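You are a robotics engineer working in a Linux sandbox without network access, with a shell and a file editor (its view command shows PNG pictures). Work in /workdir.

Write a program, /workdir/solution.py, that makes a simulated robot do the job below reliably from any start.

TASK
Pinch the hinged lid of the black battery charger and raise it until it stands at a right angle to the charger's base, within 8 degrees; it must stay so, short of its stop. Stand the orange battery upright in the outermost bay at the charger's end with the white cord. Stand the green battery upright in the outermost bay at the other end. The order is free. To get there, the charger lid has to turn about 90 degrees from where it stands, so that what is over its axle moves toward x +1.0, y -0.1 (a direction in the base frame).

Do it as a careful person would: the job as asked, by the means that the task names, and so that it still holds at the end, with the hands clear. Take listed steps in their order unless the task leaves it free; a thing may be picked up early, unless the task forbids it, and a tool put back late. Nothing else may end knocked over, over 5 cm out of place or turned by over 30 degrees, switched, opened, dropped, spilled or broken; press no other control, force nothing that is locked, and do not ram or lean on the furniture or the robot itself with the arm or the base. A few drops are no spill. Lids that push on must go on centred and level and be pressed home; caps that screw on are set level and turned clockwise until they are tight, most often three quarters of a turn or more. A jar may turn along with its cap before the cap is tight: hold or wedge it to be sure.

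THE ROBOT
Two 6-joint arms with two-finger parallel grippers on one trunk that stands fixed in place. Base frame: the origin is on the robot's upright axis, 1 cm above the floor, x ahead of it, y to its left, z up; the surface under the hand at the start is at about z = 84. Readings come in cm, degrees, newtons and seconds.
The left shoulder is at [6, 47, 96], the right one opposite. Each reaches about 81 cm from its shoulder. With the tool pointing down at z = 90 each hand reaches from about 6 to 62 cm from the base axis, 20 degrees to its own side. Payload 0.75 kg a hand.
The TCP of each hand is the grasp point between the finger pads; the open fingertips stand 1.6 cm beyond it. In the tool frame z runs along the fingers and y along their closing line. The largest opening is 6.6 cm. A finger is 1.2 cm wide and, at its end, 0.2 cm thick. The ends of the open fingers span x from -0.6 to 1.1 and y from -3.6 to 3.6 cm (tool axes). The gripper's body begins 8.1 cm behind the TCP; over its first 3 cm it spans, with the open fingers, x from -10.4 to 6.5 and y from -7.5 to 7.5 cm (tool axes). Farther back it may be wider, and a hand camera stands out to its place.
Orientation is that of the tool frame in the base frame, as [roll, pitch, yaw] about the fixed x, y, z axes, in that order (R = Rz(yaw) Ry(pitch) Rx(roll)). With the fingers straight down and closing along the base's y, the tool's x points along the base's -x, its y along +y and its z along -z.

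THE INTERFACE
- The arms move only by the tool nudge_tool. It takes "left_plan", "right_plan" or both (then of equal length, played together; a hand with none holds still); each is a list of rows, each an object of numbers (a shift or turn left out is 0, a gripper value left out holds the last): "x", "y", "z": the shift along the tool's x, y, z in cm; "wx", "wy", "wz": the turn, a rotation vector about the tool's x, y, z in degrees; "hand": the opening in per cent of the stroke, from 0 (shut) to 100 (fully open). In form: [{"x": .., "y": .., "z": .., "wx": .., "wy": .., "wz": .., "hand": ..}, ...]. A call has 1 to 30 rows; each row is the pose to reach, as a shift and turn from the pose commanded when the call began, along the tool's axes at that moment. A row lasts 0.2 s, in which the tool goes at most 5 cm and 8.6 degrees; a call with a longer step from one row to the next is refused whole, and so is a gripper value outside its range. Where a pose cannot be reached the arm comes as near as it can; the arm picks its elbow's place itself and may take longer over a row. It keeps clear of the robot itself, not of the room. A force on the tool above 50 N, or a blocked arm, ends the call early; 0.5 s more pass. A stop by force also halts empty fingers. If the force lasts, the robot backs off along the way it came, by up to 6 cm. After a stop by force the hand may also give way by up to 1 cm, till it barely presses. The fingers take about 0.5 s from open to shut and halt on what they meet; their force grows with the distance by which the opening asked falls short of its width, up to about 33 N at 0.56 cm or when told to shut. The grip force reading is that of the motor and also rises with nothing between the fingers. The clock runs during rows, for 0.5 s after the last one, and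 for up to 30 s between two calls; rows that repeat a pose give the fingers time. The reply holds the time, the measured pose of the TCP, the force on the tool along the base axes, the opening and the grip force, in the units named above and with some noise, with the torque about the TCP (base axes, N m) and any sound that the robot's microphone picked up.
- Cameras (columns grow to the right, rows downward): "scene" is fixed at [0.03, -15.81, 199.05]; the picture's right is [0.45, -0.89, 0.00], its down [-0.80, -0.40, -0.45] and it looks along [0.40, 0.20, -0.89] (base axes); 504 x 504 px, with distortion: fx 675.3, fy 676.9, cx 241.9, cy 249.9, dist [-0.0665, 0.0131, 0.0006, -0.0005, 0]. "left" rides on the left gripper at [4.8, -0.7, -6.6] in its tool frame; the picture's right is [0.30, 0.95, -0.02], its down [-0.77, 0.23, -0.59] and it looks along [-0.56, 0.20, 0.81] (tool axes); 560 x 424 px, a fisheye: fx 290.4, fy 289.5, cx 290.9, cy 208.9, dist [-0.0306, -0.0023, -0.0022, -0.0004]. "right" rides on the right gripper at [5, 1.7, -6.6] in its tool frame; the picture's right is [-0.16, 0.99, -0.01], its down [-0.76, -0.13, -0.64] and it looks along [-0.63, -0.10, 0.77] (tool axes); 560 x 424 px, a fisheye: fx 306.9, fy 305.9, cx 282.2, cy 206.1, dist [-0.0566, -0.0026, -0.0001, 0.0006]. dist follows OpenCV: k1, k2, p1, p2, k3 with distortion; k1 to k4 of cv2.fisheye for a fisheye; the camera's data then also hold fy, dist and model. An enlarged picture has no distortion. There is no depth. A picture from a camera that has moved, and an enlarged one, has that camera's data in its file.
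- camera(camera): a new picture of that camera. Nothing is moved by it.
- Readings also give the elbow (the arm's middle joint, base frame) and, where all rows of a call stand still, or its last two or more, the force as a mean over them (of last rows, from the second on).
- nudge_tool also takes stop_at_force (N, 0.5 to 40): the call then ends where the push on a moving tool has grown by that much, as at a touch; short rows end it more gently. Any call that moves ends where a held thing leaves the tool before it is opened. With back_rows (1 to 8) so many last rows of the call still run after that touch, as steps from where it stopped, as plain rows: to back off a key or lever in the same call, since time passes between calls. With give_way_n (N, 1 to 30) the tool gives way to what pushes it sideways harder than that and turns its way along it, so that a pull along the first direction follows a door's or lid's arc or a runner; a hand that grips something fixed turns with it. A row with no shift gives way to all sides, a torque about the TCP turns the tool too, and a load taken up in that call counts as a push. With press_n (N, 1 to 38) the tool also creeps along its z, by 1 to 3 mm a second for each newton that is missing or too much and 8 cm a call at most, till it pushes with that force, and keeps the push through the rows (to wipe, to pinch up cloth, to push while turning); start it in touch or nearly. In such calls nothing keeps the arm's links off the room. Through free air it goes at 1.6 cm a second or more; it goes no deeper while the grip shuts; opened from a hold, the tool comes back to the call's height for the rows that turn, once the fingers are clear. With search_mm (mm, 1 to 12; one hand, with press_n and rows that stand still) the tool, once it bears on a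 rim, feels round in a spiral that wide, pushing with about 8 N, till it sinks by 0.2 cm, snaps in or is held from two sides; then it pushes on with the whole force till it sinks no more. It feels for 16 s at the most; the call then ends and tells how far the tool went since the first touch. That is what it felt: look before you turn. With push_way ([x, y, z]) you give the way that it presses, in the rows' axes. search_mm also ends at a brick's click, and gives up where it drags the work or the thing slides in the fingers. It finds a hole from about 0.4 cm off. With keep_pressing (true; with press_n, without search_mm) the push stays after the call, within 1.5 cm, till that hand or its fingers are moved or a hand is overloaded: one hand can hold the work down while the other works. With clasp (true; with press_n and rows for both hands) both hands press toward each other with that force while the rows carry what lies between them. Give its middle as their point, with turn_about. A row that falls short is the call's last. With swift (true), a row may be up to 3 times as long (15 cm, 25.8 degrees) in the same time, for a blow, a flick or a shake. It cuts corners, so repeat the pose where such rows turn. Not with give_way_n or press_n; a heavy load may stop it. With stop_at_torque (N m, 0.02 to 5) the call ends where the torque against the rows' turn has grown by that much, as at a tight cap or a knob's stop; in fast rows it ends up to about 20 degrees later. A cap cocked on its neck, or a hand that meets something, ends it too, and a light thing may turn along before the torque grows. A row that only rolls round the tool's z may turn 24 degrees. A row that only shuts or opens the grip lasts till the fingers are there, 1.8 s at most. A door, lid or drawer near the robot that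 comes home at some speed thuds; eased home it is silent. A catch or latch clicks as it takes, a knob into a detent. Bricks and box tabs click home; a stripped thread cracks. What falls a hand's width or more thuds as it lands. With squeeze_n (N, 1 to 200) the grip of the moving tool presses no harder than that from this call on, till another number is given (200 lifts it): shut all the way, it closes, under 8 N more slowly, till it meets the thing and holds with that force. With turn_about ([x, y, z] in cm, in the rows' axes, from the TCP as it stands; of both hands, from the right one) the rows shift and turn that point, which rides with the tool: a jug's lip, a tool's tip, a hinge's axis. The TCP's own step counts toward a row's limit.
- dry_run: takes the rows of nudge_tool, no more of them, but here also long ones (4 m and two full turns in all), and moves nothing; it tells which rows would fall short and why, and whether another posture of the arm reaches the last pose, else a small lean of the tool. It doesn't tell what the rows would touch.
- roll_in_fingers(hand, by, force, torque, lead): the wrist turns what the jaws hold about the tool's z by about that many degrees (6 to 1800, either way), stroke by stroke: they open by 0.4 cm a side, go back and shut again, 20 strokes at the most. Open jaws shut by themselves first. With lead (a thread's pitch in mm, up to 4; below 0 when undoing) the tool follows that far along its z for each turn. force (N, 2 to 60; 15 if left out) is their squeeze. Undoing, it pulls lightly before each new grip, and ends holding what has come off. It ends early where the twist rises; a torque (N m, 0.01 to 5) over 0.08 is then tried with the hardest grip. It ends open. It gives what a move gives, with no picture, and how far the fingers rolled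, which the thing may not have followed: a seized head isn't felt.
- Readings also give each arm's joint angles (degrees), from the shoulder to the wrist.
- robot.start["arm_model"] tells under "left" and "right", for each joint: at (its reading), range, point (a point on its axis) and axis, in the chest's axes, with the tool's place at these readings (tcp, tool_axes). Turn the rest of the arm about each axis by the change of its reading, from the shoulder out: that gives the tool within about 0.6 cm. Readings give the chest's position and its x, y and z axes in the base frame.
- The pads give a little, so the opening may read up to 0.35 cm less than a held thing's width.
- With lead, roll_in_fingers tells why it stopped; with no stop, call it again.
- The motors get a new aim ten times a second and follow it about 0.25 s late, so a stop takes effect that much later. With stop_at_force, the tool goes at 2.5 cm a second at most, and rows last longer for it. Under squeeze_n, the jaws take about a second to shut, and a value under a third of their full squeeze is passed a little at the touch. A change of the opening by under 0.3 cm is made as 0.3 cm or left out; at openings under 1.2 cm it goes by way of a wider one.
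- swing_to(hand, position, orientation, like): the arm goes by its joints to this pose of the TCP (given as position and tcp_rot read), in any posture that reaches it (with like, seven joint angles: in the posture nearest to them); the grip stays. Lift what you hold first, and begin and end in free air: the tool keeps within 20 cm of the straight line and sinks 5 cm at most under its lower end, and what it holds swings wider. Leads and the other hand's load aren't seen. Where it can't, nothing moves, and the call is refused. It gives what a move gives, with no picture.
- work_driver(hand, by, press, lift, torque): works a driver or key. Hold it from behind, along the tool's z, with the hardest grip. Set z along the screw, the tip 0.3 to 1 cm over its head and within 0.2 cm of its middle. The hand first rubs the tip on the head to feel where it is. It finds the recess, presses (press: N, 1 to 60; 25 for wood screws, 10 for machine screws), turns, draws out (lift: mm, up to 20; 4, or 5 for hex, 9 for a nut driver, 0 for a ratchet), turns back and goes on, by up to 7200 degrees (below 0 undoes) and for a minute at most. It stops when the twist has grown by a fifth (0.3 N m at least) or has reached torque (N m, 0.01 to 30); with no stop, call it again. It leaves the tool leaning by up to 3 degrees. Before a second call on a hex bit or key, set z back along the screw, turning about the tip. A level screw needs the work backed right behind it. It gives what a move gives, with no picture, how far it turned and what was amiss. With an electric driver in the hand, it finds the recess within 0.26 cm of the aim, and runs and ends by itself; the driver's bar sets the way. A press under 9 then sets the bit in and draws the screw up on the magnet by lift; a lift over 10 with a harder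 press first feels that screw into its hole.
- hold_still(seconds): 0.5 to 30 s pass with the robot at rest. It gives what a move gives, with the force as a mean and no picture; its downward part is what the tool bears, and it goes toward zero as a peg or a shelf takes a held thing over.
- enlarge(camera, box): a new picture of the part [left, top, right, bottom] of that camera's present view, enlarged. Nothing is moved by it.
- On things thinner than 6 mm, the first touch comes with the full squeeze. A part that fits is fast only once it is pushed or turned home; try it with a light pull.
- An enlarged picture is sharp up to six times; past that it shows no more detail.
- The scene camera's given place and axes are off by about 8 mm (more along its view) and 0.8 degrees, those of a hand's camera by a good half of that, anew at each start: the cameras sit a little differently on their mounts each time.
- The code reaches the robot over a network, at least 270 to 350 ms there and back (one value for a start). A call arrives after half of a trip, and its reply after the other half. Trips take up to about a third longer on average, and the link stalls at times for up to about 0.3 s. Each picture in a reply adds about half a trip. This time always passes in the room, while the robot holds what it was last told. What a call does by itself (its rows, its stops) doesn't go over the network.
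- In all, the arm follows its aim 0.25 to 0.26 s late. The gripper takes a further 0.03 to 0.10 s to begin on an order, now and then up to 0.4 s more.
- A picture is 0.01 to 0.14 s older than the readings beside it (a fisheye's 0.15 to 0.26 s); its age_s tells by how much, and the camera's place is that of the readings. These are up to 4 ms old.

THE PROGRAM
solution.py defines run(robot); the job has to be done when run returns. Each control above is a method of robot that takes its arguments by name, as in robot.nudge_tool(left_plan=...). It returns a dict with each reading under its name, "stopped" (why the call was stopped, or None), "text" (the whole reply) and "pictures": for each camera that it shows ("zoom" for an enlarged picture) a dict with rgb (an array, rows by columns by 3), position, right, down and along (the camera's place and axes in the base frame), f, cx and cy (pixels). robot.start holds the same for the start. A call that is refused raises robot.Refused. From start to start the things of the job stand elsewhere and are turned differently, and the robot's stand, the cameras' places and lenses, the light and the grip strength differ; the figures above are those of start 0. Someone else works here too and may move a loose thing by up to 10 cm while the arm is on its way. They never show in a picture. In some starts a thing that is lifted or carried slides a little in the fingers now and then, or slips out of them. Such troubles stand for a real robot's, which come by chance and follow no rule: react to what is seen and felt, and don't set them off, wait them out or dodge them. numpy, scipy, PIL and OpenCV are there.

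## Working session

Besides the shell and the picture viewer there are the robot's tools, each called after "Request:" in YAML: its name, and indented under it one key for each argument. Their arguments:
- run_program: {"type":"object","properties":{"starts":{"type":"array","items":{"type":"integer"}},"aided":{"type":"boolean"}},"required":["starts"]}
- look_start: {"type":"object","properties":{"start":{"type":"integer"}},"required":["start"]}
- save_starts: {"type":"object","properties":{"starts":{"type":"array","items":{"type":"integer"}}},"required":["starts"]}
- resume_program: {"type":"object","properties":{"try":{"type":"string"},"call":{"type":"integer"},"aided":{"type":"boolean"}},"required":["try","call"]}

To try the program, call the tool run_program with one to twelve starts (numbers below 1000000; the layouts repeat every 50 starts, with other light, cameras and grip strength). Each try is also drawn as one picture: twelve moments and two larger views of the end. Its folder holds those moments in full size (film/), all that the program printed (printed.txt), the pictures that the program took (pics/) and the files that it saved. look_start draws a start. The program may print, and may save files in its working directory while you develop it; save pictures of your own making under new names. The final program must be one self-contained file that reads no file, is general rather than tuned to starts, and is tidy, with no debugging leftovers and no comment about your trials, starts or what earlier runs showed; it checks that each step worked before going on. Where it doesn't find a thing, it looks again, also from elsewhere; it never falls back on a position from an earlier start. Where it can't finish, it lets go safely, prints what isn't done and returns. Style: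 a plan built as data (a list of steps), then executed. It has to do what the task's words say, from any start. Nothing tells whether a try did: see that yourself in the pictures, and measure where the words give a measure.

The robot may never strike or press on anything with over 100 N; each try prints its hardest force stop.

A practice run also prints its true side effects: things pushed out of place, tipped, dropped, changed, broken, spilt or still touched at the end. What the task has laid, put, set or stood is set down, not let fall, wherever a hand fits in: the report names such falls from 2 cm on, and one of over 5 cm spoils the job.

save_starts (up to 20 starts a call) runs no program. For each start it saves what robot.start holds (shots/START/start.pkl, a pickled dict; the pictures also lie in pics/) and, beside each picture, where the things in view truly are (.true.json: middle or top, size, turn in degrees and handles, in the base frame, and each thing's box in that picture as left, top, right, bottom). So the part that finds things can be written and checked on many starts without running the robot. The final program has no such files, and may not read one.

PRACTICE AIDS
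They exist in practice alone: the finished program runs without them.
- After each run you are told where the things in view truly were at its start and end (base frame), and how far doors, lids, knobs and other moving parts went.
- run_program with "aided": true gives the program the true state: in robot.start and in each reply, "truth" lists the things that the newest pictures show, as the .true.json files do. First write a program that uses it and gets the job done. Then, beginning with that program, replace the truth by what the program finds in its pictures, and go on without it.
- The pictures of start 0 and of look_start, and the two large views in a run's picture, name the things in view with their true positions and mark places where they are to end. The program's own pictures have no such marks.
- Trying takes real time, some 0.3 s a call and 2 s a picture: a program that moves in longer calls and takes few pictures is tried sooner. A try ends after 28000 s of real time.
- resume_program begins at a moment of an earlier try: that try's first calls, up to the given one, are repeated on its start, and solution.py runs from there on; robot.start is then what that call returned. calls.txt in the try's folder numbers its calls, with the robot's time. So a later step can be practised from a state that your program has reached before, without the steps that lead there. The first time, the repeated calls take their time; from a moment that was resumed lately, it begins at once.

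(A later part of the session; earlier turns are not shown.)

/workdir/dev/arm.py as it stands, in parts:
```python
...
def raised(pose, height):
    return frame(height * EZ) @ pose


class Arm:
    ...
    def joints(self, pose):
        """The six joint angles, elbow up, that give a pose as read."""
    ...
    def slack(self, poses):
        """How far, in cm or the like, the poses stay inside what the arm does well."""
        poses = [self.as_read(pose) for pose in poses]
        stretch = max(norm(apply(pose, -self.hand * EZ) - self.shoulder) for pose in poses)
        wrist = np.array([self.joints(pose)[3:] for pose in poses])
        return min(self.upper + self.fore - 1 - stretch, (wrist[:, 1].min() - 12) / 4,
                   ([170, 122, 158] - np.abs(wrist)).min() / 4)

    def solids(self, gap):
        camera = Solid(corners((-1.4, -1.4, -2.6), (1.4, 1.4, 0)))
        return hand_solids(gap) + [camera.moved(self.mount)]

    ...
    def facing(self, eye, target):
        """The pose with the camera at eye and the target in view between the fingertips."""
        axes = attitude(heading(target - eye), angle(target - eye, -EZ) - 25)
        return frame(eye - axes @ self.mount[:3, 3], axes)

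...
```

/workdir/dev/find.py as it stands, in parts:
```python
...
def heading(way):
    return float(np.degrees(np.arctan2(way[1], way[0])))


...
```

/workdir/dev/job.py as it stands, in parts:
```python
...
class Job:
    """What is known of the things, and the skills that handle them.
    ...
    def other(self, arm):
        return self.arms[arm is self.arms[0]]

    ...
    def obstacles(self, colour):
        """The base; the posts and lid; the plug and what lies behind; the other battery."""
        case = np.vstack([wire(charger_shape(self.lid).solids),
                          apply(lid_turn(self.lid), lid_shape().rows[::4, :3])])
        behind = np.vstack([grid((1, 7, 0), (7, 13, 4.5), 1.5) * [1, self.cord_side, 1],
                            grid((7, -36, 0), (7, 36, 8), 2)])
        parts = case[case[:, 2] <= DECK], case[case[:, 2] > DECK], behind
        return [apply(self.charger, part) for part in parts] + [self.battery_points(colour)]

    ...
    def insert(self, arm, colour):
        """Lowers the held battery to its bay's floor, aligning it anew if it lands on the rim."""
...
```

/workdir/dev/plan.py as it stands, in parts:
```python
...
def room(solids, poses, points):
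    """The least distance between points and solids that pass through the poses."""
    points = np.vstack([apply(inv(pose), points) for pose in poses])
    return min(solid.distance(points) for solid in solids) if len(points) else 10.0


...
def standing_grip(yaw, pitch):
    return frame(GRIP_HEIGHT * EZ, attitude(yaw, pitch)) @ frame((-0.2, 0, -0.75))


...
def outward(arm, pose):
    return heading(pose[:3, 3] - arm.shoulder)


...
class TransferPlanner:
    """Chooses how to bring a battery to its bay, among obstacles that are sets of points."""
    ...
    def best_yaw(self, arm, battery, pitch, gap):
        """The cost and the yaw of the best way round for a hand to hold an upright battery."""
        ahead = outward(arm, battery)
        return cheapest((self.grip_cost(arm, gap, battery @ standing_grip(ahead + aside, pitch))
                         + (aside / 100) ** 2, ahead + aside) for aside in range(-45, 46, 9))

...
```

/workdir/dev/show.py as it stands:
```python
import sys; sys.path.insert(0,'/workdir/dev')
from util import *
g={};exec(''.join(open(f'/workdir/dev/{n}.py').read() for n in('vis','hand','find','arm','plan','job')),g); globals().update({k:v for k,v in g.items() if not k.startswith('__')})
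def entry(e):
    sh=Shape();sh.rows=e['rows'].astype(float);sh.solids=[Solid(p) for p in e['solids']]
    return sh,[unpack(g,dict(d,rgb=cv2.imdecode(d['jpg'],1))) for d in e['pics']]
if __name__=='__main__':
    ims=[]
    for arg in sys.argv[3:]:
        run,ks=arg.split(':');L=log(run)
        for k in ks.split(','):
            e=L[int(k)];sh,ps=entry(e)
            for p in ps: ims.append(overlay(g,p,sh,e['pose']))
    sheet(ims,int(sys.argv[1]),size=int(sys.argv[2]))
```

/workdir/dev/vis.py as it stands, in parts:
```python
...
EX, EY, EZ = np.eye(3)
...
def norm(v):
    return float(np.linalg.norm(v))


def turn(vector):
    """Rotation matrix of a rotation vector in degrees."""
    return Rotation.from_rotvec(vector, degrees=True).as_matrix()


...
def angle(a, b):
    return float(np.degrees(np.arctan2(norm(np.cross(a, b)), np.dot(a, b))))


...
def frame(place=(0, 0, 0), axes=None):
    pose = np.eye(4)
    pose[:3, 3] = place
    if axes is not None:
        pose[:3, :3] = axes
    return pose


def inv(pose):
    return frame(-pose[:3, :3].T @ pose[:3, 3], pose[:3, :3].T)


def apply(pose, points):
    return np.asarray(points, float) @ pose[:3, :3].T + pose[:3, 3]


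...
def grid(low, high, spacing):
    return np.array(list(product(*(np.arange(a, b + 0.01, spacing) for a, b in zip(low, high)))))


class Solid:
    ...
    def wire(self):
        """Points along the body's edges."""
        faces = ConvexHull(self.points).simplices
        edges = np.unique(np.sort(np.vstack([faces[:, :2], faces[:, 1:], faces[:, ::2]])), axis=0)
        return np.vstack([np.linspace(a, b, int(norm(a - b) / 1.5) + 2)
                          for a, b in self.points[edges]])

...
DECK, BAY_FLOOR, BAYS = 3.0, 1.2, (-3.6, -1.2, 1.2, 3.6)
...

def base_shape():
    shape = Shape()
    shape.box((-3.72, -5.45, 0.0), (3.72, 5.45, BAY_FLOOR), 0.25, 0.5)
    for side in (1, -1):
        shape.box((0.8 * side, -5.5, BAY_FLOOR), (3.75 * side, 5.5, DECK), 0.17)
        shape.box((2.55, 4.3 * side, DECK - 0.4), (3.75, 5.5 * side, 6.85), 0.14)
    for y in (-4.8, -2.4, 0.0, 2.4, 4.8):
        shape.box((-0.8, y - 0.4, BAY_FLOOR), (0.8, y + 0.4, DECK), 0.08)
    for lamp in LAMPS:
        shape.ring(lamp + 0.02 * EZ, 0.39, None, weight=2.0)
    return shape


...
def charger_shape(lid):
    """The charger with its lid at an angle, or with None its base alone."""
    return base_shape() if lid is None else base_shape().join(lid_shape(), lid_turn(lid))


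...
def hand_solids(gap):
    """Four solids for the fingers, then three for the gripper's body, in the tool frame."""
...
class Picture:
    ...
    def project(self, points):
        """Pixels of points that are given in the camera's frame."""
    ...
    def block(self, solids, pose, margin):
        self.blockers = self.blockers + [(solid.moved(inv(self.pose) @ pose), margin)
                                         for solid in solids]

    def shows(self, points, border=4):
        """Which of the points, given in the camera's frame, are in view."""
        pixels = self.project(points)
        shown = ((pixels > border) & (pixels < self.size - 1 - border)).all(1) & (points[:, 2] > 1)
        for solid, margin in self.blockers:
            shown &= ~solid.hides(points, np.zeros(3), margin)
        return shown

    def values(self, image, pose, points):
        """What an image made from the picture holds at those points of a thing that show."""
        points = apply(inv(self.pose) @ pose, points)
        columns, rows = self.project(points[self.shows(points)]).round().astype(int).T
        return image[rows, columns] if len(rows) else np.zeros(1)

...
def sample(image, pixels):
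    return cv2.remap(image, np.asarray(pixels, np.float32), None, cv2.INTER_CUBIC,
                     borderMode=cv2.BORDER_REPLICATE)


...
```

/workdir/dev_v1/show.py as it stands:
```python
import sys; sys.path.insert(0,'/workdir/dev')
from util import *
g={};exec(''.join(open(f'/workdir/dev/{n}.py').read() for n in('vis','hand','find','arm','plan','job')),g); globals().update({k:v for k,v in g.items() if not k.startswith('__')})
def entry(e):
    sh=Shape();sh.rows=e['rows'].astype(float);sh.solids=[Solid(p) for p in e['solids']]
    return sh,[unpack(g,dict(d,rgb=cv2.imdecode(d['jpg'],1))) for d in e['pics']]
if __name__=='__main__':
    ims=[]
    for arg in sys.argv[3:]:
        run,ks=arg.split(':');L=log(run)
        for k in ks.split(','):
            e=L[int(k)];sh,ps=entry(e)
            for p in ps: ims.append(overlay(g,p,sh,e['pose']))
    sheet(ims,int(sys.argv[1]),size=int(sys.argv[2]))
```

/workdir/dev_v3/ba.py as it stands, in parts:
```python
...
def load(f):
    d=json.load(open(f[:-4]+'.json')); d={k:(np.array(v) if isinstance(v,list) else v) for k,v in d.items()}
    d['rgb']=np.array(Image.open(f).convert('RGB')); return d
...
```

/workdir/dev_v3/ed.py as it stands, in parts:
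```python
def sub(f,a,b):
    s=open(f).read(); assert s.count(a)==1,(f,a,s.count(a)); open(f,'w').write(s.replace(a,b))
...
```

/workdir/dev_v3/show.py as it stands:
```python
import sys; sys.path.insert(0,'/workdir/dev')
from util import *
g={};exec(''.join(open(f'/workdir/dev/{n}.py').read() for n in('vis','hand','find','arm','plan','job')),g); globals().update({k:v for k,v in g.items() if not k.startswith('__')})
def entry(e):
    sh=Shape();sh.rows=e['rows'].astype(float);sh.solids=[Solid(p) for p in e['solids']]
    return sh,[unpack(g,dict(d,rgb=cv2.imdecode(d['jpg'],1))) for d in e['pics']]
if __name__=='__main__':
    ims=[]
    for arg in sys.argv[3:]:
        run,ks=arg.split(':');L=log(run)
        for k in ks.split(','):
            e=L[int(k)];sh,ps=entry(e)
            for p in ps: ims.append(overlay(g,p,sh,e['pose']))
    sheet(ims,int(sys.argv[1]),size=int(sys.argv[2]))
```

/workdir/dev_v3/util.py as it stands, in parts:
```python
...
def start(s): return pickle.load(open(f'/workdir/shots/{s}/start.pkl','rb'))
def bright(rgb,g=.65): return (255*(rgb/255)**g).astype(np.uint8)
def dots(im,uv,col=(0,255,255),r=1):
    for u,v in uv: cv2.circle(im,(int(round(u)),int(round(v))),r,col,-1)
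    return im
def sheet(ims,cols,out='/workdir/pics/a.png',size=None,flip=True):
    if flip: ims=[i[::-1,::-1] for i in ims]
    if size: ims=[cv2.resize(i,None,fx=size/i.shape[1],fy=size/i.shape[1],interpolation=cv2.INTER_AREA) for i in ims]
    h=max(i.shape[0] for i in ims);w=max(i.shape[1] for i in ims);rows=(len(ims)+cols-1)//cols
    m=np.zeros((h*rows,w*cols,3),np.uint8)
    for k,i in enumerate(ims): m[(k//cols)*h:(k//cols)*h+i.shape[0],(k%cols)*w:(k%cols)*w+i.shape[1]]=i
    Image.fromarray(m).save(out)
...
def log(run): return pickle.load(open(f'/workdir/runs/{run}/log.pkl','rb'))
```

View /workdir/pics/a.png

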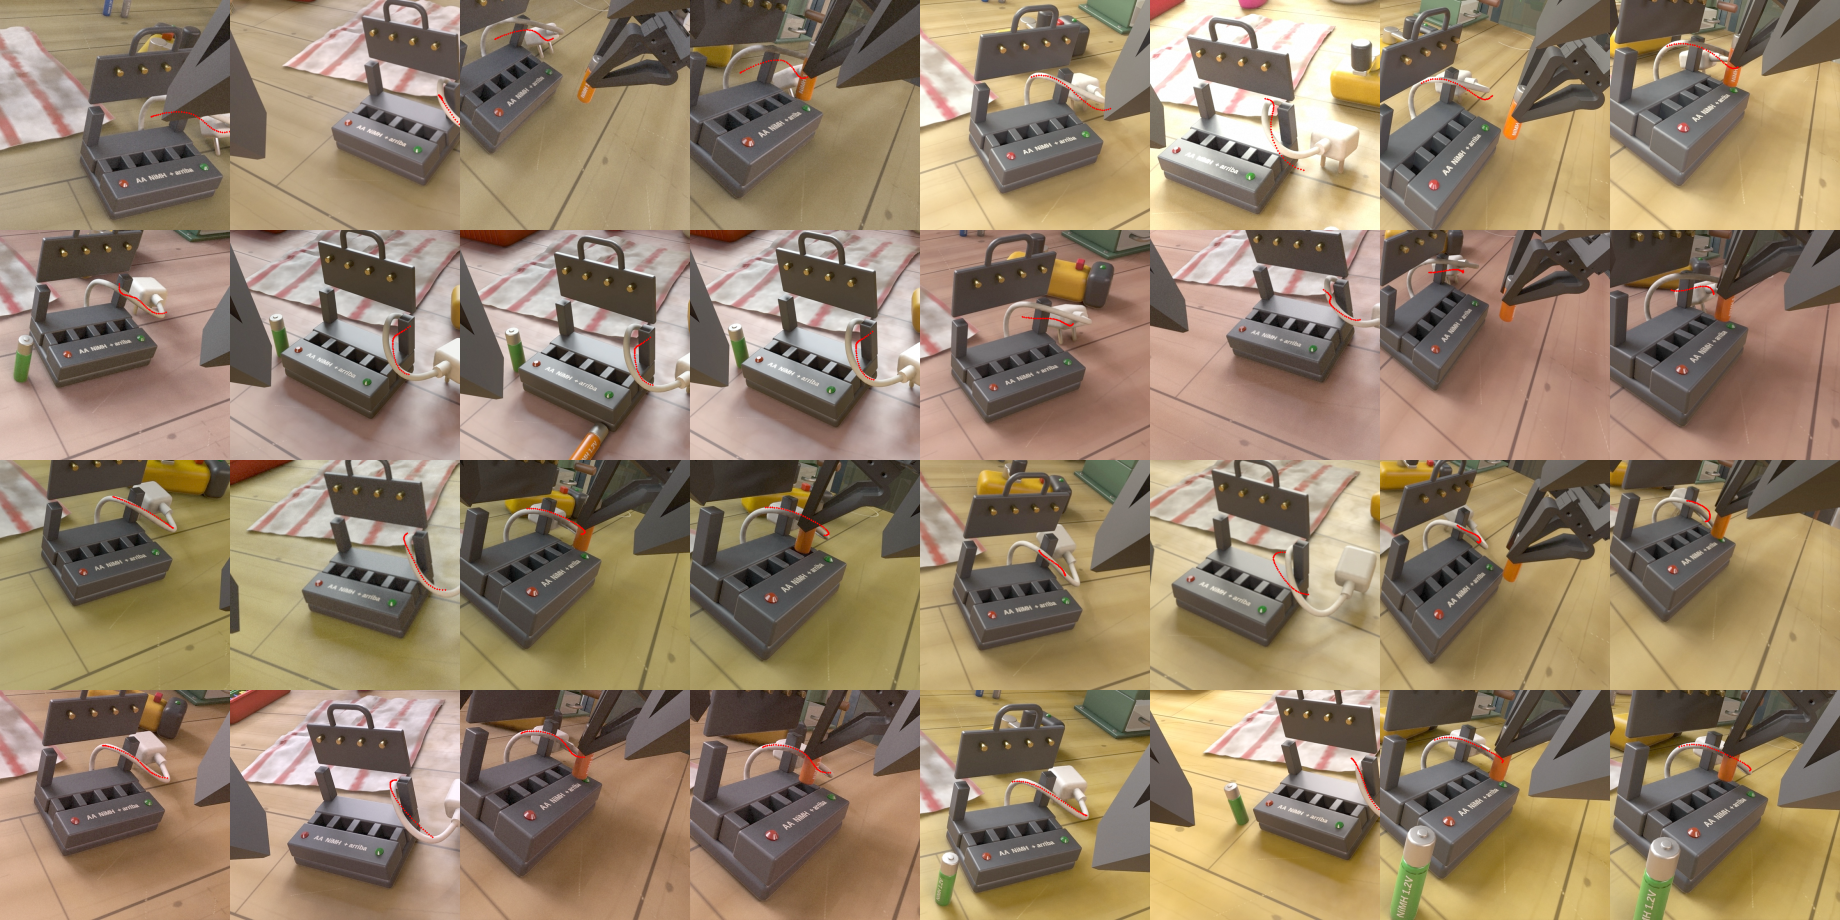

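```bash
cd /workdir && cat > dev/cord3.py <<'EOF'
import sys,glob; sys.path.insert(0,'/workdir/dev')
from show import *
def line(P): P=np.array(P,float);return np.vstack([np.linspace(a,b,6) for a,b in zip(P,P[1:])])
A=line([(3.2,-3.3,5.8),(1.5,-4.8,5.4),(0.1,-6.6,4.5),(0,-8.5,3.4)])
Bm=line([(3.2,-3.3,6.2),(1.3,-4.6,6.2),(0.2,-6.3,5.8),(-0.3,-8.5,5.2)])
bay=frame((0,-3.6,BAY_FLOOR))
print('yaw  ',list(range(-60,61,15)))
for nm,C in (('usual',A),('tight',Bm)):
  for gap in (1.44,2.6):
    for pitch in (14,22,30,38,46):
        print(nm,gap,pitch,np.array([room(hand_solids(gap),[bay@standing_grip(y,pitch)],C)-0.3 for y in range(-60,61,15)]))
class R:
    pass
for s in (0,8,20,17):
    r=R();r.start=start(s);r.Refused=ValueError
    j=Job(r)
    for arm in j.arms:
        b=frame((45,-3,86))
        print(s,arm.name,'outward %.0f'%outward(arm,b))
        for pitch in (14,22,30,38,46):
            print('   ',pitch,np.array([arm.slack([b@standing_grip(y,pitch)]) for y in range(-60,61,15)]).round(1))
    break
for run in sorted(glob.glob('/workdir/runs/01[89]_*')):
    L=log(run.split('/')[-1])
    best=None
    for e in L:
        if e.get('arm'):
            t=inv(e['charger'])@e['true']
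            if norm(t[:2,3]-[0,-3.6])<1.5 and t[2,3]<6.5: best=e,t
    e,t=best
    print(run[-12:],e['arm'],'yaw %.0f pitch %.0f'%(heading(t[:3,2]),angle(t[:3,2],-EZ)),t[:3,3],'room %.2f %.2f'%(room(hand_solids(2.6),[t],A)-.3,room(hand_solids(2.6),[t],Bm)-.3))
EOF
python3 dev/cord3.py
```

```text
yaw   [-60, -45, -30, -15, 0, 15, 30, 45, 60]
usual 1.44 14 [ 0.5   0.91  0.73  0.44  0.24  0.06 -0.04  0.01 -0.11]
usual 1.44 22 [ 0.65  1.05  0.76  0.51  0.29  0.11  0.01  0.04 -0.16]
usual 1.44 30 [ 0.75  1.14  0.78  0.57  0.35  0.17  0.06  0.07 -0.21]
usual 1.44 38 [ 0.85  1.18  0.84  0.61  0.41  0.22  0.12  0.1  -0.3 ]
usual 1.44 46 [ 0.95  1.08  0.8   0.6   0.46  0.28  0.18  0.03 -0.4 ]
usual 2.6 14 [ 0.39  0.91  0.68  0.29 -0.02 -0.2  -0.4  -0.52 -0.62]
usual 2.6 22 [ 0.49  1.05  0.69  0.34  0.06 -0.16 -0.38 -0.5  -0.64]
usual 2.6 30 [ 0.65  1.14  0.7   0.37  0.12 -0.13 -0.34 -0.46 -0.66]
usual 2.6 38 [ 0.78  1.18  0.72  0.38  0.16 -0.1  -0.31 -0.43 -0.67]
usual 2.6 46 [ 0.88  1.07  0.66  0.36  0.18 -0.06 -0.27 -0.46 -0.67]
tight 1.44 14 [ 0.34  0.55  0.49  0.09 -0.19 -0.37 -0.44 -0.54 -0.64]
tight 1.44 22 [ 0.54  0.8   0.68  0.24  0.02 -0.21 -0.4  -0.5  -0.71]
tight 1.44 30 [ 0.76  1.01  0.83  0.35  0.08 -0.15 -0.34 -0.43 -0.74]
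tight 1.44 38 [ 0.94  1.18  0.96  0.5   0.17 -0.04 -0.17 -0.38 -0.85]
tight 1.44 46 [ 1.09  1.31  1.04  0.63  0.32  0.14 -0.12 -0.37 -0.87]
tight 2.6 14 [ 0.27  0.64  0.49 -0.02 -0.41 -0.66 -0.69 -0.67 -0.62]
tight 2.6 22 [ 0.51  0.88  0.68  0.07 -0.21 -0.52 -0.69 -0.72 -0.63]
tight 2.6 30 [ 0.73  1.01  0.83  0.21 -0.16 -0.48 -0.7  -0.74 -0.43]
tight 2.6 38 [ 0.91  1.18  0.96  0.36 -0.07 -0.35 -0.61 -0.81 -0.44]
tight 2.6 46 [ 1.06  1.31  1.04  0.48  0.09 -0.18 -0.57 -0.8  -0.41]
0 left outward -52
    14 [-0.6 -0.6 -0.9 -1.5 -2.4 -3.5 -4.7 -6.  -7.1]
    22 [ 2.3  2.3  1.8  0.7 -0.8 -2.5 -4.5 -6.4 -8.2]
    30 [ 5.1  5.1  4.3  2.8  0.8 -1.6 -4.2 -6.8 -9.2]
    38 [  5.1   5.    6.7   4.8   2.2  -0.8  -4.1  -7.3 -10.2]
    46 [  1.8   1.7   4.5   6.6   3.5  -0.1  -4.   -7.7 -11.1]
0 right outward 48
    14 [-2.4 -1.2  0.   1.2  2.3  3.1  3.7  3.9  3.8]
    22 [-3.3 -1.5  0.5  2.4  4.1  5.5  6.4  6.8  6.7]
    30 [-4.2 -1.8  0.8  3.4  5.8  7.7  7.5  6.6  7. ]
    38 [-5.1 -2.1  1.1  4.4  7.3  7.6  4.8  3.2  3.9]
    46 [-5.9 -2.4  1.4  5.2  8.7  6.4  2.7 -0.1  1.2]
8_start10005 right yaw 26 pitch 29 [-0.29 -3.82  5.39] room -0.18 -0.58
18_start1003 left yaw -34 pitch 32 [-0.18 -3.56  5.44] room 0.67 0.86
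_start123457 left yaw -32 pitch 30 [ 0.04 -3.69  5.16] room 0.54 0.61
018_start152 right yaw 22 pitch 32 [-0.14 -3.63  5.87] room -0.12 -0.49
/018_start19 right yaw 37 pitch 28 [-0.   -3.43  5.42] room -0.32 -0.71
18_start2554 right yaw 29 pitch 29 [-0.18 -3.56  5.27] room -0.24 -0.65
/018_start27 right yaw 22 pitch 30 [-0.11 -3.63  5.04] room -0.31 -0.60
/018_start33 left yaw -29 pitch 30 [ 0.04 -3.69  5.38] room 0.42 0.50
/018_start39 right yaw 28 pitch 28 [ 0.09 -3.54  5.46] room -0.33 -0.72
_start500008 right yaw 23 pitch 31 [-0.27 -3.75  5.23] room -0.17 -0.55
/018_start51 right yaw 26 pitch 31 [-0.23 -3.63  5.42] room -0.21 -0.59
8_start77706 right yaw 29 pitch 30 [-0.28 -3.83  5.24] room -0.26 -0.65Traceback (most recent call last):
  File "/workdir/dev/cord3.py", line 30, in <module>
    e,t=best
    ^^^
TypeError: cannot unpack non-iterable NoneType object
```

```bash
cd /workdir && cat > dev/cord4.py <<'EOF'
import sys,glob; sys.path.insert(0,'/workdir/dev')
from show import *
ims=[]
for run in sys.argv[1:]:
    L=log(run)
    es=[e for e in L if e.get('arm') and e.get('lid',0)>70][:8]
    views=[]
    for e in es:
        sh,ps=entry(e);p=ps[0];p.block(charger_shape(e['lid']).solids,e['pose'],0.0)
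        v=inv(p.pose)@e['pose'];r=0.3*p.focal[0]/norm(apply(v,[1,-5,5]))
        g_=p.log[:,:,2];k=cv2.getStructuringElement(cv2.MORPH_ELLIPSE,(int(3*r)|1,)*2)
        th=cv2.morphologyEx(g_,cv2.MORPH_TOPHAT,k)
        views.append((p,v,cv2.GaussianBlur(np.tanh(4*th),(0,0),r*.5),e['arm']))
    path=[]
    for y in np.arange(-3.5,-9,-.5):
        G=grid((-2,y,3.3),(4.2,y,7.2),0.08);sc={}
        for p,v,im,a in views:
            c=apply(v,G);sh=p.shows(c);val=sample(im,p.project(c)[None])[0]
            s=sc.setdefault(a,[0,1e-3]);s[0]=s[0]+val*sh;s[1]=s[1]+sh
        tot=np.prod([s[0]/s[1] for s in sc.values()],axis=0)
        if path: tot=tot*(np.linalg.norm(G-path[-1],axis=1)<1.1)
        path.append(G[tot.argmax()])
    path=np.array(path);print(run,path.round(1).tolist())
    for p,v,_,_ in [views[k] for k in (0,1,-3,-1)]:
        im=bright(p.rgb).copy();dots(im,p.project(apply(v,path)),(255,0,0),3);ims.append(im)
sheet(ims,4,size=330)
EOF
time python3 dev/cord4.py 019_start999920 019_start777717 019_start31410 018_start500008 018_start39
```

```text
019_start999920 [[4.2, -3.5, 6.6], [4.2, -4.0, 6.6], [3.7, -4.5, 7.0], [3.4, -5.0, 7.1], [2.9, -5.5, 7.1], [1.9, -6.0, 7.0], [1.0, -6.5, 7.0], [0.6, -7.0, 6.1], [0.9, -7.5, 5.5], [0.3, -8.0, 4.7], [-0.2, -8.5, 5.1]]
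019_start777717 [[3.0, -3.5, 6.2], [2.4, -4.0, 6.3], [2.0, -4.5, 5.7], [1.2, -5.0, 5.1], [0.5, -5.5, 5.7], [-0.2, -6.0, 6.2], [-0.7, -6.5, 5.9], [-0.6, -7.0, 5.5], [-0.4, -7.5, 5.1], [0.4, -8.0, 4.8], [1.3, -8.5, 4.4]]
019_start31410 [[3.3, -3.5, 5.8], [2.9, -4.0, 5.8], [2.1, -4.5, 5.2], [1.4, -5.0, 4.6], [0.4, -5.5, 4.4], [-0.4, -6.0, 5.0], [-1.0, -6.5, 4.7], [-1.4, -7.0, 5.1], [-1.0, -7.5, 4.6], [-0.6, -8.0, 4.3], [0.4, -8.5, 4.3]]
018_start500008 [[4.0, -3.5, 6.5], [3.3, -4.0, 7.1], [3.5, -4.5, 6.9], [3.8, -5.0, 6.7], [2.9, -5.5, 7.1], [2.5, -6.0, 6.2], [2.3, -6.5, 6.2], [1.8, -7.0, 6.1], [0.8, -7.5, 6.0], [0.2, -8.0, 5.8], [0.1, -8.5, 5.5]]
018_start39 [[3.0, -3.5, 5.3], [2.5, -4.0, 5.3], [2.2, -4.5, 4.5], [2.0, -5.0, 3.6], [1.1, -5.5, 3.3], [0.2, -6.0, 3.7], [0.1, -6.5, 3.4], [-0.2, -7.0, 3.3], [-0.3, -7.5, 3.3], [-0.3, -8.0, 4.3], [-1.3, -8.5, 4.4]]
real	0m9.543s
user	0m9.649s
sys	0m0.104s
```

View /workdir/pics/a.png

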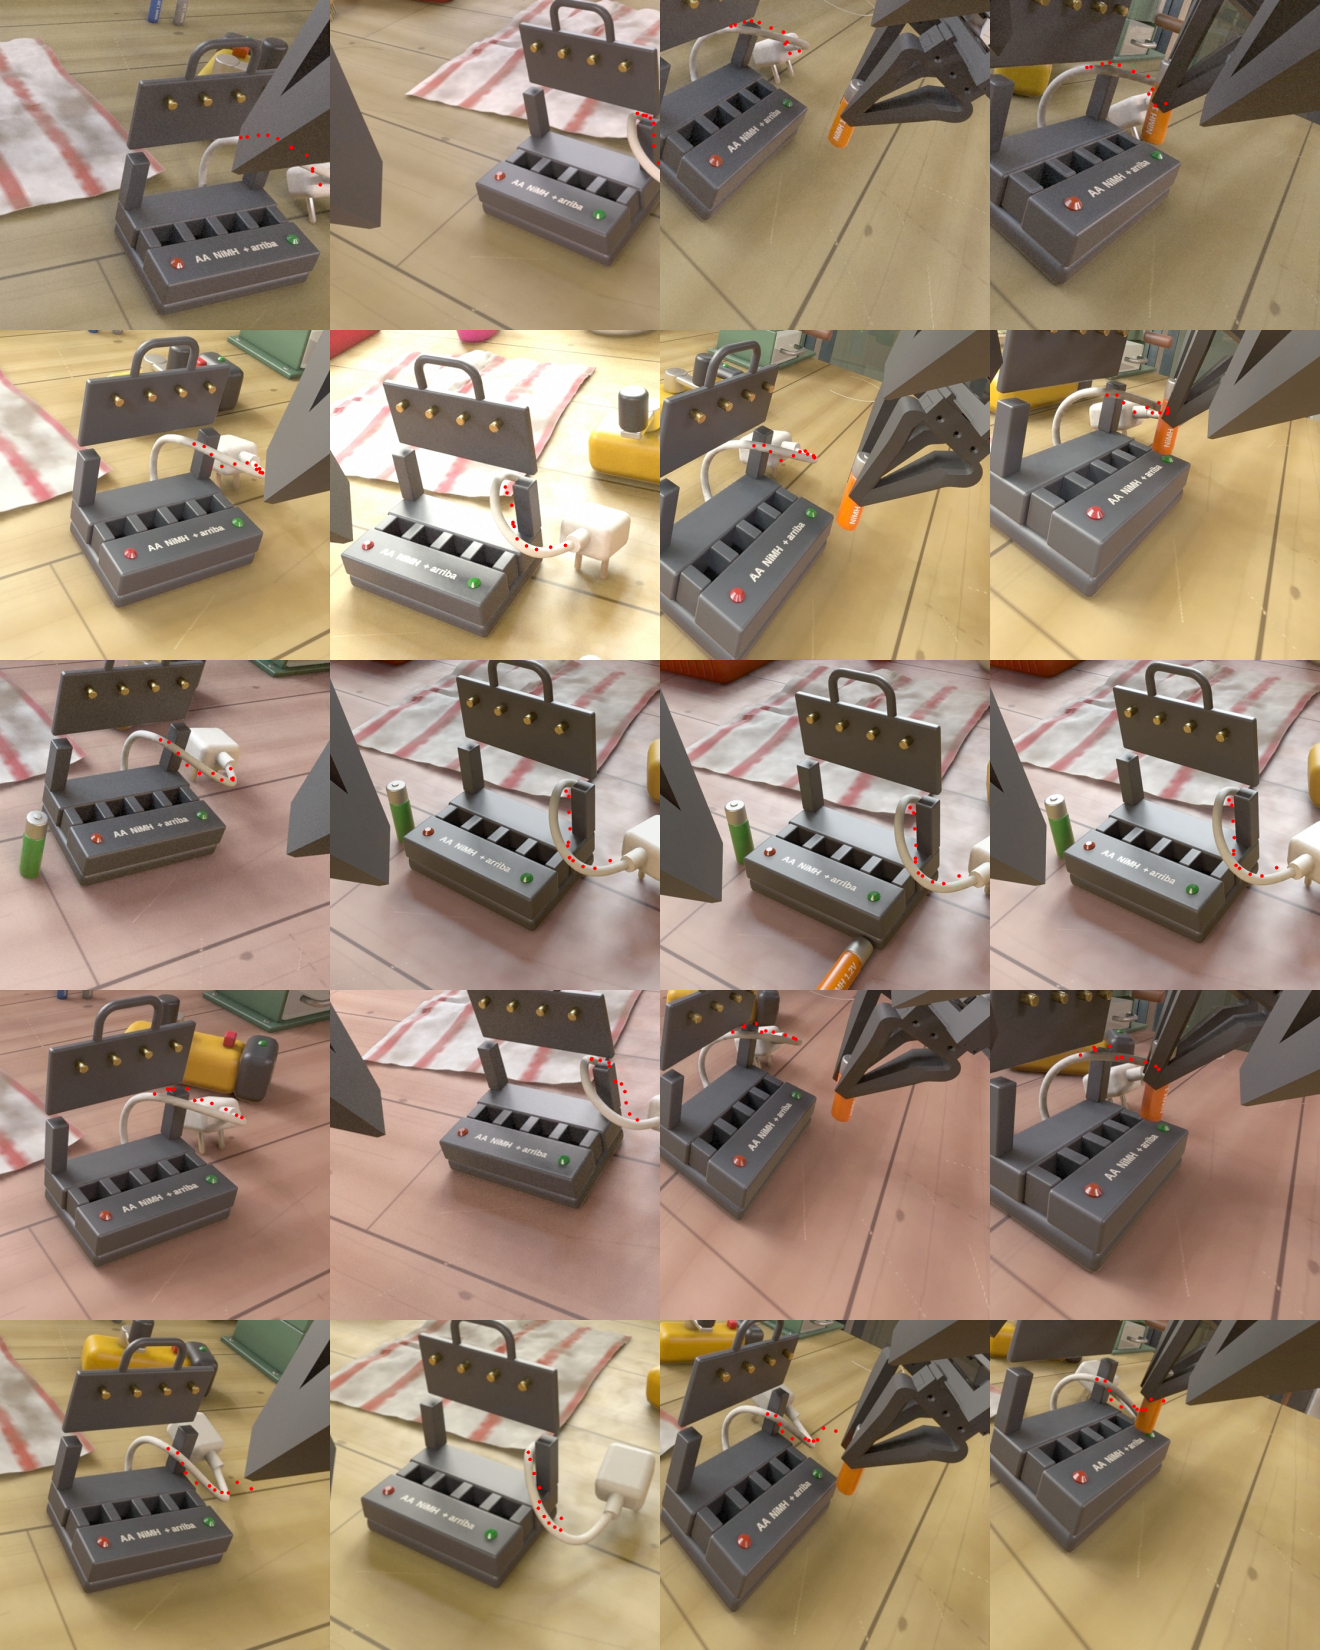

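```bash
cd /workdir && cp -r dev dev_v4 && cat dev/l1.py dev/l2.py dev/ed.py; ls shots | tr '\n' ' '; ls shots/8 shots/8/pics; head -c 900 shots/8/pics/*scene*.true.json 2>/dev/null
```

```text
import sys,glob; sys.path.insert(0,'/workdir/dev')
from show import *
for r in sorted(sum((glob.glob('/workdir/runs/%s_start*'%a) for a in sys.argv[1:]),[])):
  L=log(r.split('/')[-1])
  ks=[k for k,e in enumerate(L) if e['by']=='survey'][::4]
  out=[]
  for k in (ks[1],ks[-1]):
    e=L[k];sh,ps=entry(e);C=e['guess']@frame((0,3.6,-1.2))
    for p in ps: p.blockers=p.blockers[:12]
    a=lid_angle(ps,C)
    for p in ps:
        f=Fit(base_shape(),[p],C,NEAR,MIDDLE);ch,s=f.refine(np.zeros(6),(0.2,0.15,0.12,0.1,0.08,0.08))
        p.pose=C@inv(shifted(C,ch,MIDDLE))@p.pose
    out.append('%.1f -> %.1f %s'%(a,lid_angle(ps,C),[round(lid_angle([p],C),1) for p in ps]))
  print(r[-11:],*out,sep='   |  ')
import sys,glob; sys.path.insert(0,'/workdir/dev')
from show import *
for r in sorted(sum((glob.glob('/workdir/runs/%s_start*'%a) for a in sys.argv[1:]),[])):
  L=log(r.split('/')[-1]);out=[]
  for k,e in enumerate(L):
    if e['by']=='fit_battery' and len(e['pics'])==2 and L[k-1]['by']=='fit_charger' and L[k-1]['spread'][0]>0.5:
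        sh,ps=entry(e);p=ps[1]
        v=p.shows(apply(inv(p.pose)@e['pose'],grid(0.3*EZ,1.2*EZ,0.3))).sum()
        t=max(sleeve_tint(p,e['pose'],c)-l for c,l in(('orange',.5),('green',.2)))
        p.blockers=[]
        eye=heading(apply(inv(e['pose']),p.pose[:3,3]))
        pts=grid((RADIUS,-0.2,0.2),(RADIUS,0.2,0.8),0.1)@turn(eye*EZ).T
        u=max(np.median(p.values(tint(p,c),e['pose'],pts))-l for c,l in(('orange',.5),('green',.2)))
        out.append('%d %.2f %.2f'%(v,t,u))
  print(r[-11:],*out[:6],sep=' | ')
def sub(f,a,b):
    s=open(f).read(); assert s.count(a)==1,(f,a,s.count(a)); open(f,'w').write(s.replace(a,b))
def cut(f,a,b,new):
    s=open(f).read(); i=s.index(a); j=s.index(b,i) if b else len(s); open(f,'w').write(s[:i]+new+s[j:])
0 1 10 10005 1003 11 12 123457 13 14 15 152 16 161812 17 18 19 2 20 21 22 23 24 25 2554 26 27 271811 28 29 3 30 3018 31 31410 32 33 34 35 36 37 38 39 4 4213 5 500008 51 6 600019 65515 7 77706 777717 8 888814 9 90016 999909 999920 shots/8:
pics
start.pkl

shots/8/pics:
000_left.json
000_left.png
000_left.true.json
000_right.json
000_right.png
000_right.true.json
000_scene.json
000_scene.png
000_scene.true.json
{"time_s": 0.0, "things": [{"name": "charger lid", "centre": [47.7, 1.9, 91.8], "handles": [[43.3, 2.3, 91.8]], "moves": "turns", "axis": [0.09, 1.0, 0.0], "pivot": [50.5, 1.7, 91.8], "now": -0.0, "shut_open": [0.0, 100.0], "box": [340, 232, 396, 313]}, {"name": "rechargeable battery", "centre": [36.9, 18.6, 87.1], "size": [1.4, 1.4, 5.0], "yaw": -128.0, "tilt": 0, "foot_top_z": [84.6, 89.7], "box": [285, 162, 297, 182]}, {"name": "first charger bay", "top": [47.0, 5.6, 85.8], "size": [1.6, 1.6], "yaw": -95.0}, {"name": "rechargeable battery", "centre": [39.7, -19.5, 87.1], "size": [1.4, 1.4, 5.0], "yaw": -96.0, "tilt": 0,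 "foot_top_z": [84.6, 89.7], "box": [311, 428, 325, 440]}, {"name": "battery charger", "centre": [46.7, 2.0, 88.0], "size": [11.0, 7.5, 6.8], "yaw": -95.0, "tilt": 0, "foot_top_z": [84.6, 91.5], "box": [332, 240, 393, 320]}, {"name": "battery charger cord", "centre": [4
```

```bash
cd /workdir/dev && python3 - <<'EOF'
from ed import *
sub('vis.py','''def base_shape():''','''def cord_points(side):
    """The space in which the stiff cord arches from between the posts over the charger's end."""
    plan = [(2.8, 3.2), (1.9, 3.9), (1.1, 4.6), (0.3, 5.4), (-0.4, 6.2), (-1.0, 7.5), (-0.3, 9.0)]
    return np.array([(x, y * side, z) for (x, y), z in product(plan, (4.5, 5.5, 6.5))])


def base_shape():''')
sub('job.py','''"""The base; the posts and lid; the plug and what lies behind; the other battery."""''',
 '''"""The base; the posts and lid; the cord; the plug and all behind; the other battery."""''')
sub('job.py','''        parts = case[case[:, 2] <= DECK], case[case[:, 2] > DECK], behind
''','''        low = case[:, 2] <= DECK
        parts = case[low], case[~low], cord_points(self.cord_side), behind
''')
sub('plan.py','range(-45, 46, 9)','range(-72, 73, 9)')
EOF
cat > pl1.py <<'EOF'
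import sys,glob,time; sys.path.insert(0,'/workdir/dev')
from show import *
class R: pass
def mk(s):
    r=R();r.start=start(s);r.Refused=ValueError;j=Job(r)
    T=[]
    for c in ('scene','left','right'): T+=json.load(open(f'/workdir/shots/{s}/pics/000_{c}.true.json'))['things']
    ch=[t for t in T if t['name']=='battery charger'][0]
    j.charger=frame((*ch['centre'][:2],ch['foot_top_z'][0]),turn((ch['yaw']+90)*EZ));j.lid=90;j.cord_side=-1
    bs=[]
    for t in T:
        if t['name']=='rechargeable battery' and t['centre'] not in bs: bs.append(t['centre'])
    j.batteries={c:frame((*b[:2],j.charger[2,3])) for c,b in zip(('green','orange'),bs)}
    return j
if __name__=='__main__':
  for s in range(40):
    j=mk(s)
    if len(j.batteries)<2: continue
    out=''
    for c in ('orange','green'):
        t0=time.time()
        P=TransferPlanner(j.arms,j.charger,j.bay(c),j.obstacles(c));T=P.plan(j.batteries[c],Counter())
        a=T.arm;w=j.other(a);bay=j.bay(c)
        tool=frame(bay[:3,3]-P.front[:3,3])@T.way[-1];t=inv(j.charger)@tool
        post=bay@w.facing(np.array([-9,20*w.side,12]),3*EZ)
        pick=j.batteries[c]@T.grip
        out+=' | %s y%3.0f %-5s cost %.2f pick %3.0f yaw %3.0f p %.0f cord %.2f slack %.1f watch %.1f %s'%(c[0],j.batteries[c][1,3],a.name,T.cost,heading(pick[:3,2])-outward(a,pick),heading(t[:3,2]),angle(t[:3,2],-EZ),
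          room(a.solids(2.5),[t,raised(t,1),raised(t,2)],cord_points(-1)),a.slack([tool,T.way[-1]]),room(a.solids(2.5),[tool,frame((-2,0,2.8))@tool],apply(post,wire(w.solids(6.6)))),a.joints(tool)[3:].round())
        j.batteries[c]=bay
    print(s,out,'%.0fs'%(time.time()-t0))
EOF
python3 pl1.py
```

```text
0  | o y-15 right cost 2.23 pick   0 yaw  50 p 30 cord -0.16 slack 4.2 watch 5.2 [ 0. 47. -0.] | g y 15 left  cost 1.42 pick   0 yaw -27 p 30 cord 4.57 slack 4.9 watch 5.0 [  7.  46. -14.] 1s
1  | o y-14 left  cost 1.97 pick   0 yaw -43 p 46 cord 0.70 slack 1.6 watch 5.8 [ 28.  18. -35.] | g y 15 left  cost 1.33 pick   9 yaw -39 p 30 cord 5.12 slack 6.1 watch 5.4 [  9.  36. -17.] 1s
2  | o y-12 left  cost 1.73 pick   0 yaw -46 p 38 cord 0.83 slack 4.3 watch 5.0 [ 0. 30. -0.] | g y 20 left  cost 1.30 pick   0 yaw -14 p 22 cord 3.86 slack 6.8 watch 3.0 [ 14.  55. -37.] 1s
3  | o y  6 left  cost 1.52 pick   0 yaw -42 p 30 cord 0.75 slack 5.9 watch 5.3 [  9.  36. -17.] | g y 28 left  cost 1.16 pick  18 yaw -28 p 30 cord 4.61 slack 5.3 watch 5.2 [ 20.  33. -37.] 1s
4  | o y-15 left  cost 1.74 pick  -0 yaw -44 p 38 cord 0.79 slack 4.4 watch 5.5 [ 14.  30. -21.] | g y 21 left  cost 1.30 pick   0 yaw -39 p 22 cord 5.38 slack 9.0 watch 5.3 [  5.  48. -13.] 1s
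5  | o y -7 left  cost 1.70 pick   0 yaw -43 p 38 cord 0.78 slack 5.3 watch 5.0 [ 0. 35. -0.] | g y 18 left  cost 1.41 pick   0 yaw -29 p 30 cord 4.68 slack 7.5 watch 4.4 [  8.  43. -15.] 1s
6  | o y-13 left  cost 1.73 pick   0 yaw -44 p 38 cord 0.80 slack 4.9 watch 5.3 [ 13.  32. -20.] | g y 26 left  cost 1.32 pick  18 yaw -40 p 30 cord 5.24 slack 6.2 watch 4.9 [  9.  37. -17.] 1s
7  | o y -4 left  cost 1.61 pick   0 yaw -40 p 30 cord 0.73 slack 7.0 watch 5.1 [  8.  40. -16.] | g y 12 left  cost 1.26 pick   9 yaw -26 p 30 cord 4.53 slack 6.2 watch 4.7 [ 18.  37. -34.] 1s
8  | o y-20 right cost 2.09 pick  -9 yaw  44 p 30 cord -0.17 slack 7.5 watch 5.2 [-8. 42. 15.] | g y 19 left  cost 1.32 pick   0 yaw -22 p 22 cord 4.16 slack 7.0 watch 3.2 [  9.  53. -25.] 1s
9  | o y -8 left  cost 1.66 pick  -0 yaw -41 p 30 cord 0.74 slack 6.6 watch 5.0 [-0. 39.  0.] | g y 25 left  cost 1.27 pick  -9 yaw -26 p 30 cord 4.53 slack 5.7 watch 5.0 [ 10.  35. -18.] 1s
10  | o y-21 right cost 2.01 pick -18 yaw  44 p 30 cord -0.17 slack 7.6 watch 4.9 [-8. 42. 15.] | g y 10 left  cost 1.56 pick -18 yaw -24 p 30 cord 4.45 slack 7.5 watch 4.4 [ 16.  42. -31.] 1s
11  | o y-12 left  cost 1.71 pick   0 yaw -43 p 38 cord 0.77 slack 4.0 watch 5.5 [ 0. 29.  0.] | g y 23 left  cost 1.21 pick  -0 yaw -19 p 22 cord 4.21 slack 8.5 watch 3.3 [ 10.  52. -25.] 1s
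12  | o y-14 left  cost 1.72 pick   0 yaw -41 p 30 cord 0.74 slack 7.4 watch 5.2 [  8.  42. -15.] | g y 14 left  cost 1.34 pick   0 yaw -27 p 30 cord 4.57 slack 6.3 watch 5.4 [ 18.  37. -34.] 1s
13  | o y-16 right cost 2.15 pick   0 yaw  43 p 30 cord -0.17 slack 4.4 watch 4.9 [-7. 48. 14.] | g y 13 left  cost 1.36 pick   0 yaw -28 p 30 cord 4.62 slack 7.0 watch 5.1 [  8.  40. -16.] 1s
14  | o y-20 right cost 2.09 pick   0 yaw  46 p 30 cord -0.17 slack 7.4 watch 5.4 [-8. 43. 15.] | g y 13 left  cost 1.40 pick -18 yaw -25 p 30 cord 4.54 slack 6.5 watch 4.7 [ 18.  38. -33.] 1s
15  | o y -2 left  cost 1.75 pick  -0 yaw -45 p 30 cord 0.78 slack 7.6 watch 4.8 [  8.  42. -15.] | g y 26 left  cost 1.22 pick  18 yaw -40 p 30 cord 5.23 slack 5.8 watch 4.9 [ 10.  35. -17.] 1s
16  | o y -5 left  cost 1.64 pick  -0 yaw -41 p 30 cord 0.74 slack 7.1 watch 5.0 [  8.  40. -16.] | g y 12 left  cost 1.26 pick  -0 yaw -27 p 30 cord 4.55 slack 6.3 watch 5.1 [ 18.  37. -34.] 1s
17  | o y-17 right cost 2.03 pick -27 yaw   3 p 38 cord -0.08 slack 9.0 watch 3.4 [-41.  51.  77.] | g y 15 left  cost 1.41 pick   9 yaw -43 p 30 cord 5.32 slack 4.4 watch 5.0 [ 0. 47. -0.] 1s
18  | o y  4 left  cost 1.53 pick   0 yaw -41 p 30 cord 0.74 slack 6.4 watch 5.2 [  9.  38. -17.] | g y 25 left  cost 1.25 pick   9 yaw -27 p 30 cord 4.59 slack 5.7 watch 5.4 [ 19.  35. -36.] 1s
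19  | o y -9 left  cost 1.91 pick  18 yaw -44 p 38 cord 0.80 slack 3.3 watch 5.3 [-0. 25.  0.] | g y 14 left  cost 1.26 pick  -0 yaw -21 p 22 cord 4.23 slack 9.1 watch 2.9 [ 10.  48. -26.] 1s
20  | o y-17 right cost 2.09 pick   0 yaw  45 p 30 cord -0.17 slack 6.8 watch 4.8 [-8. 45. 15.] | g y 21 left  cost 1.24 pick  -0 yaw -15 p 22 cord 3.95 slack 8.9 watch 2.9 [ 14.  54. -37.] 1s
21  | o y-24 right cost 2.00 pick   0 yaw  -1 p 30 cord -0.10 slack 2.8 watch 2.4 [-23.  61.  50.] | g y 15 left  cost 1.57 pick   9 yaw -39 p 38 cord 4.79 slack 3.7 watch 5.3 [ 10.  41. -17.] 1s
22  | o y -8 left  cost 1.67 pick  -0 yaw -46 p 38 cord 0.83 slack 4.0 watch 5.5 [-0. 28.  0.] | g y 24 left  cost 1.25 pick   0 yaw -14 p 22 cord 3.87 slack 7.9 watch 3.1 [ 14.  54. -37.] 1s
23  | o y-17 right cost 2.03 pick   0 yaw -16 p 30 cord 0.18 slack 4.4 watch 1.6 [-30.  71.  81.] | g y  9 left  cost 1.51 pick -18 yaw -33 p 38 cord 4.61 slack 4.7 watch 4.8 [ 11.  38. -17.] 1s
24  | o y -3 left  cost 1.66 pick   9 yaw -47 p 38 cord 0.84 slack 3.7 watch 5.5 [ 0. 27.  0.] | g y 23 left  cost 1.31 pick   0 yaw -24 p 30 cord 4.43 slack 6.5 watch 4.8 [ 18.  38. -33.] 1s
25  | o y -6 left  cost 1.80 pick  18 yaw -43 p 38 cord 0.78 slack 5.1 watch 5.0 [ 13.  32. -20.] | g y 24 left  cost 1.32 pick   0 yaw -21 p 22 cord 4.25 slack 6.8 watch 3.1 [ 14.  55. -37.] 1s
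26  | o y-14 left  cost 1.73 pick   0 yaw -43 p 38 cord 0.78 slack 5.4 watch 5.2 [ 13.  33. -19.] | g y 11 left  cost 1.36 pick   0 yaw -39 p 30 cord 5.14 slack 6.7 watch 4.7 [  9.  39. -16.] 1s
27  | o y-18 left  cost 1.96 pick   0 yaw -44 p 46 cord 0.72 slack 2.6 watch 5.9 [ 23.  22. -29.] | g y 23 left  cost 1.34 pick   9 yaw -40 p 30 cord 5.21 slack 7.1 watch 5.4 [  8.  40. -16.] 1s
28  | o y -7 left  cost 1.65 pick   0 yaw -45 p 30 cord 0.78 slack 6.9 watch 4.7 [  8.  44. -15.] | g y 20 left  cost 1.26 pick  18 yaw -40 p 30 cord 5.24 slack 6.0 watch 4.8 [  9.  36. -17.] 1s
29  | o y-12 left  cost 1.70 pick   0 yaw -39 p 30 cord 0.71 slack 6.7 watch 5.0 [  8.  43. -15.] | g y  8 left  cost 1.36 pick  -0 yaw -25 p 30 cord 4.52 slack 6.6 watch 4.6 [ 17.  38. -33.] 1s
30  | o y -3 left  cost 1.60 pick   0 yaw -39 p 30 cord 0.71 slack 6.7 watch 4.9 [  9.  39. -16.] | g y 30 left  cost 1.19 pick   0 yaw -16 p 22 cord 4.00 slack 9.5 watch 3.2 [ 15.  50. -39.] 1s
31  | o y-20 right cost 2.11 pick -27 yaw   7 p 46 cord -0.09 slack 4.0 watch 3.6 [-44.  48.  67.] | g y 16 left  cost 1.33 pick   0 yaw -28 p 30 cord 4.60 slack 7.2 watch 5.0 [ 16.  41. -32.] 1s
32  | o y-19 right cost 2.15 pick   0 yaw  44 p 30 cord -0.17 slack 3.2 watch 5.2 [-7. 51. 14.] | g y 22 left  cost 1.24 pick  -0 yaw -20 p 22 cord 4.24 slack 9.1 watch 3.1 [ 10.  51. -26.] 1s
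33  | o y -0 left  cost 1.64 pick   0 yaw -41 p 30 cord 0.74 slack 5.4 watch 4.9 [ 0. 45. -0.] | g y 16 left  cost 1.33 pick   0 yaw -27 p 30 cord 4.60 slack 6.7 watch 4.6 [  9.  39. -16.] 1s
34  | o y -5 right cost 2.40 pick -18 yaw   5 p 38 cord -0.13 slack 3.3 watch 3.5 [-36.  58.  68.] | g y 29 left  cost 1.27 pick   0 yaw -15 p 22 cord 3.91 slack 7.3 watch 3.3 [ 14.  54. -37.] 1s
35  | o y-18 right cost 2.15 pick  -0 yaw  43 p 30 cord -0.17 slack 4.2 watch 4.8 [-7. 48. 14.] | g y 19 left  cost 1.34 pick   9 yaw -26 p 30 cord 4.55 slack 6.4 watch 4.3 [  8.  44. -15.] 1s
36  | o y-21 right cost 2.01 pick -27 yaw   5 p 46 cord -0.02 slack 7.3 watch 3.3 [-51.  51.  84.] | g y 21 left  cost 1.26 pick  18 yaw -39 p 30 cord 5.14 slack 5.3 watch 5.4 [ 10.  33. -18.] 1s
37  | o y-13 left  cost 2.06 pick  18 yaw -35 p 46 cord 0.55 slack 2.6 watch 5.1 [ 49.  22. -64.] | g y 16 left  cost 1.32 pick  -9 yaw -39 p 30 cord 5.17 slack 5.2 watch 4.5 [ 10.  33. -18.] 1s
38  | o y -9 left  cost 1.82 pick   9 yaw -44 p 38 cord 0.79 slack 3.5 watch 5.2 [-0. 26.  0.] | g y 15 left  cost 1.53 pick -18 yaw -29 p 30 cord 4.66 slack 5.6 watch 4.9 [ 10.  34. -18.] 1s
39  | o y-21 right cost 2.05 pick -27 yaw   6 p 46 cord -0.05 slack 7.7 watch 3.6 [-49.  43.  76.] | g y 15 left  cost 1.37 pick   0 yaw -40 p 30 cord 5.25 slack 6.8 watch 5.4 [  9.  39. -16.] 1s
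```

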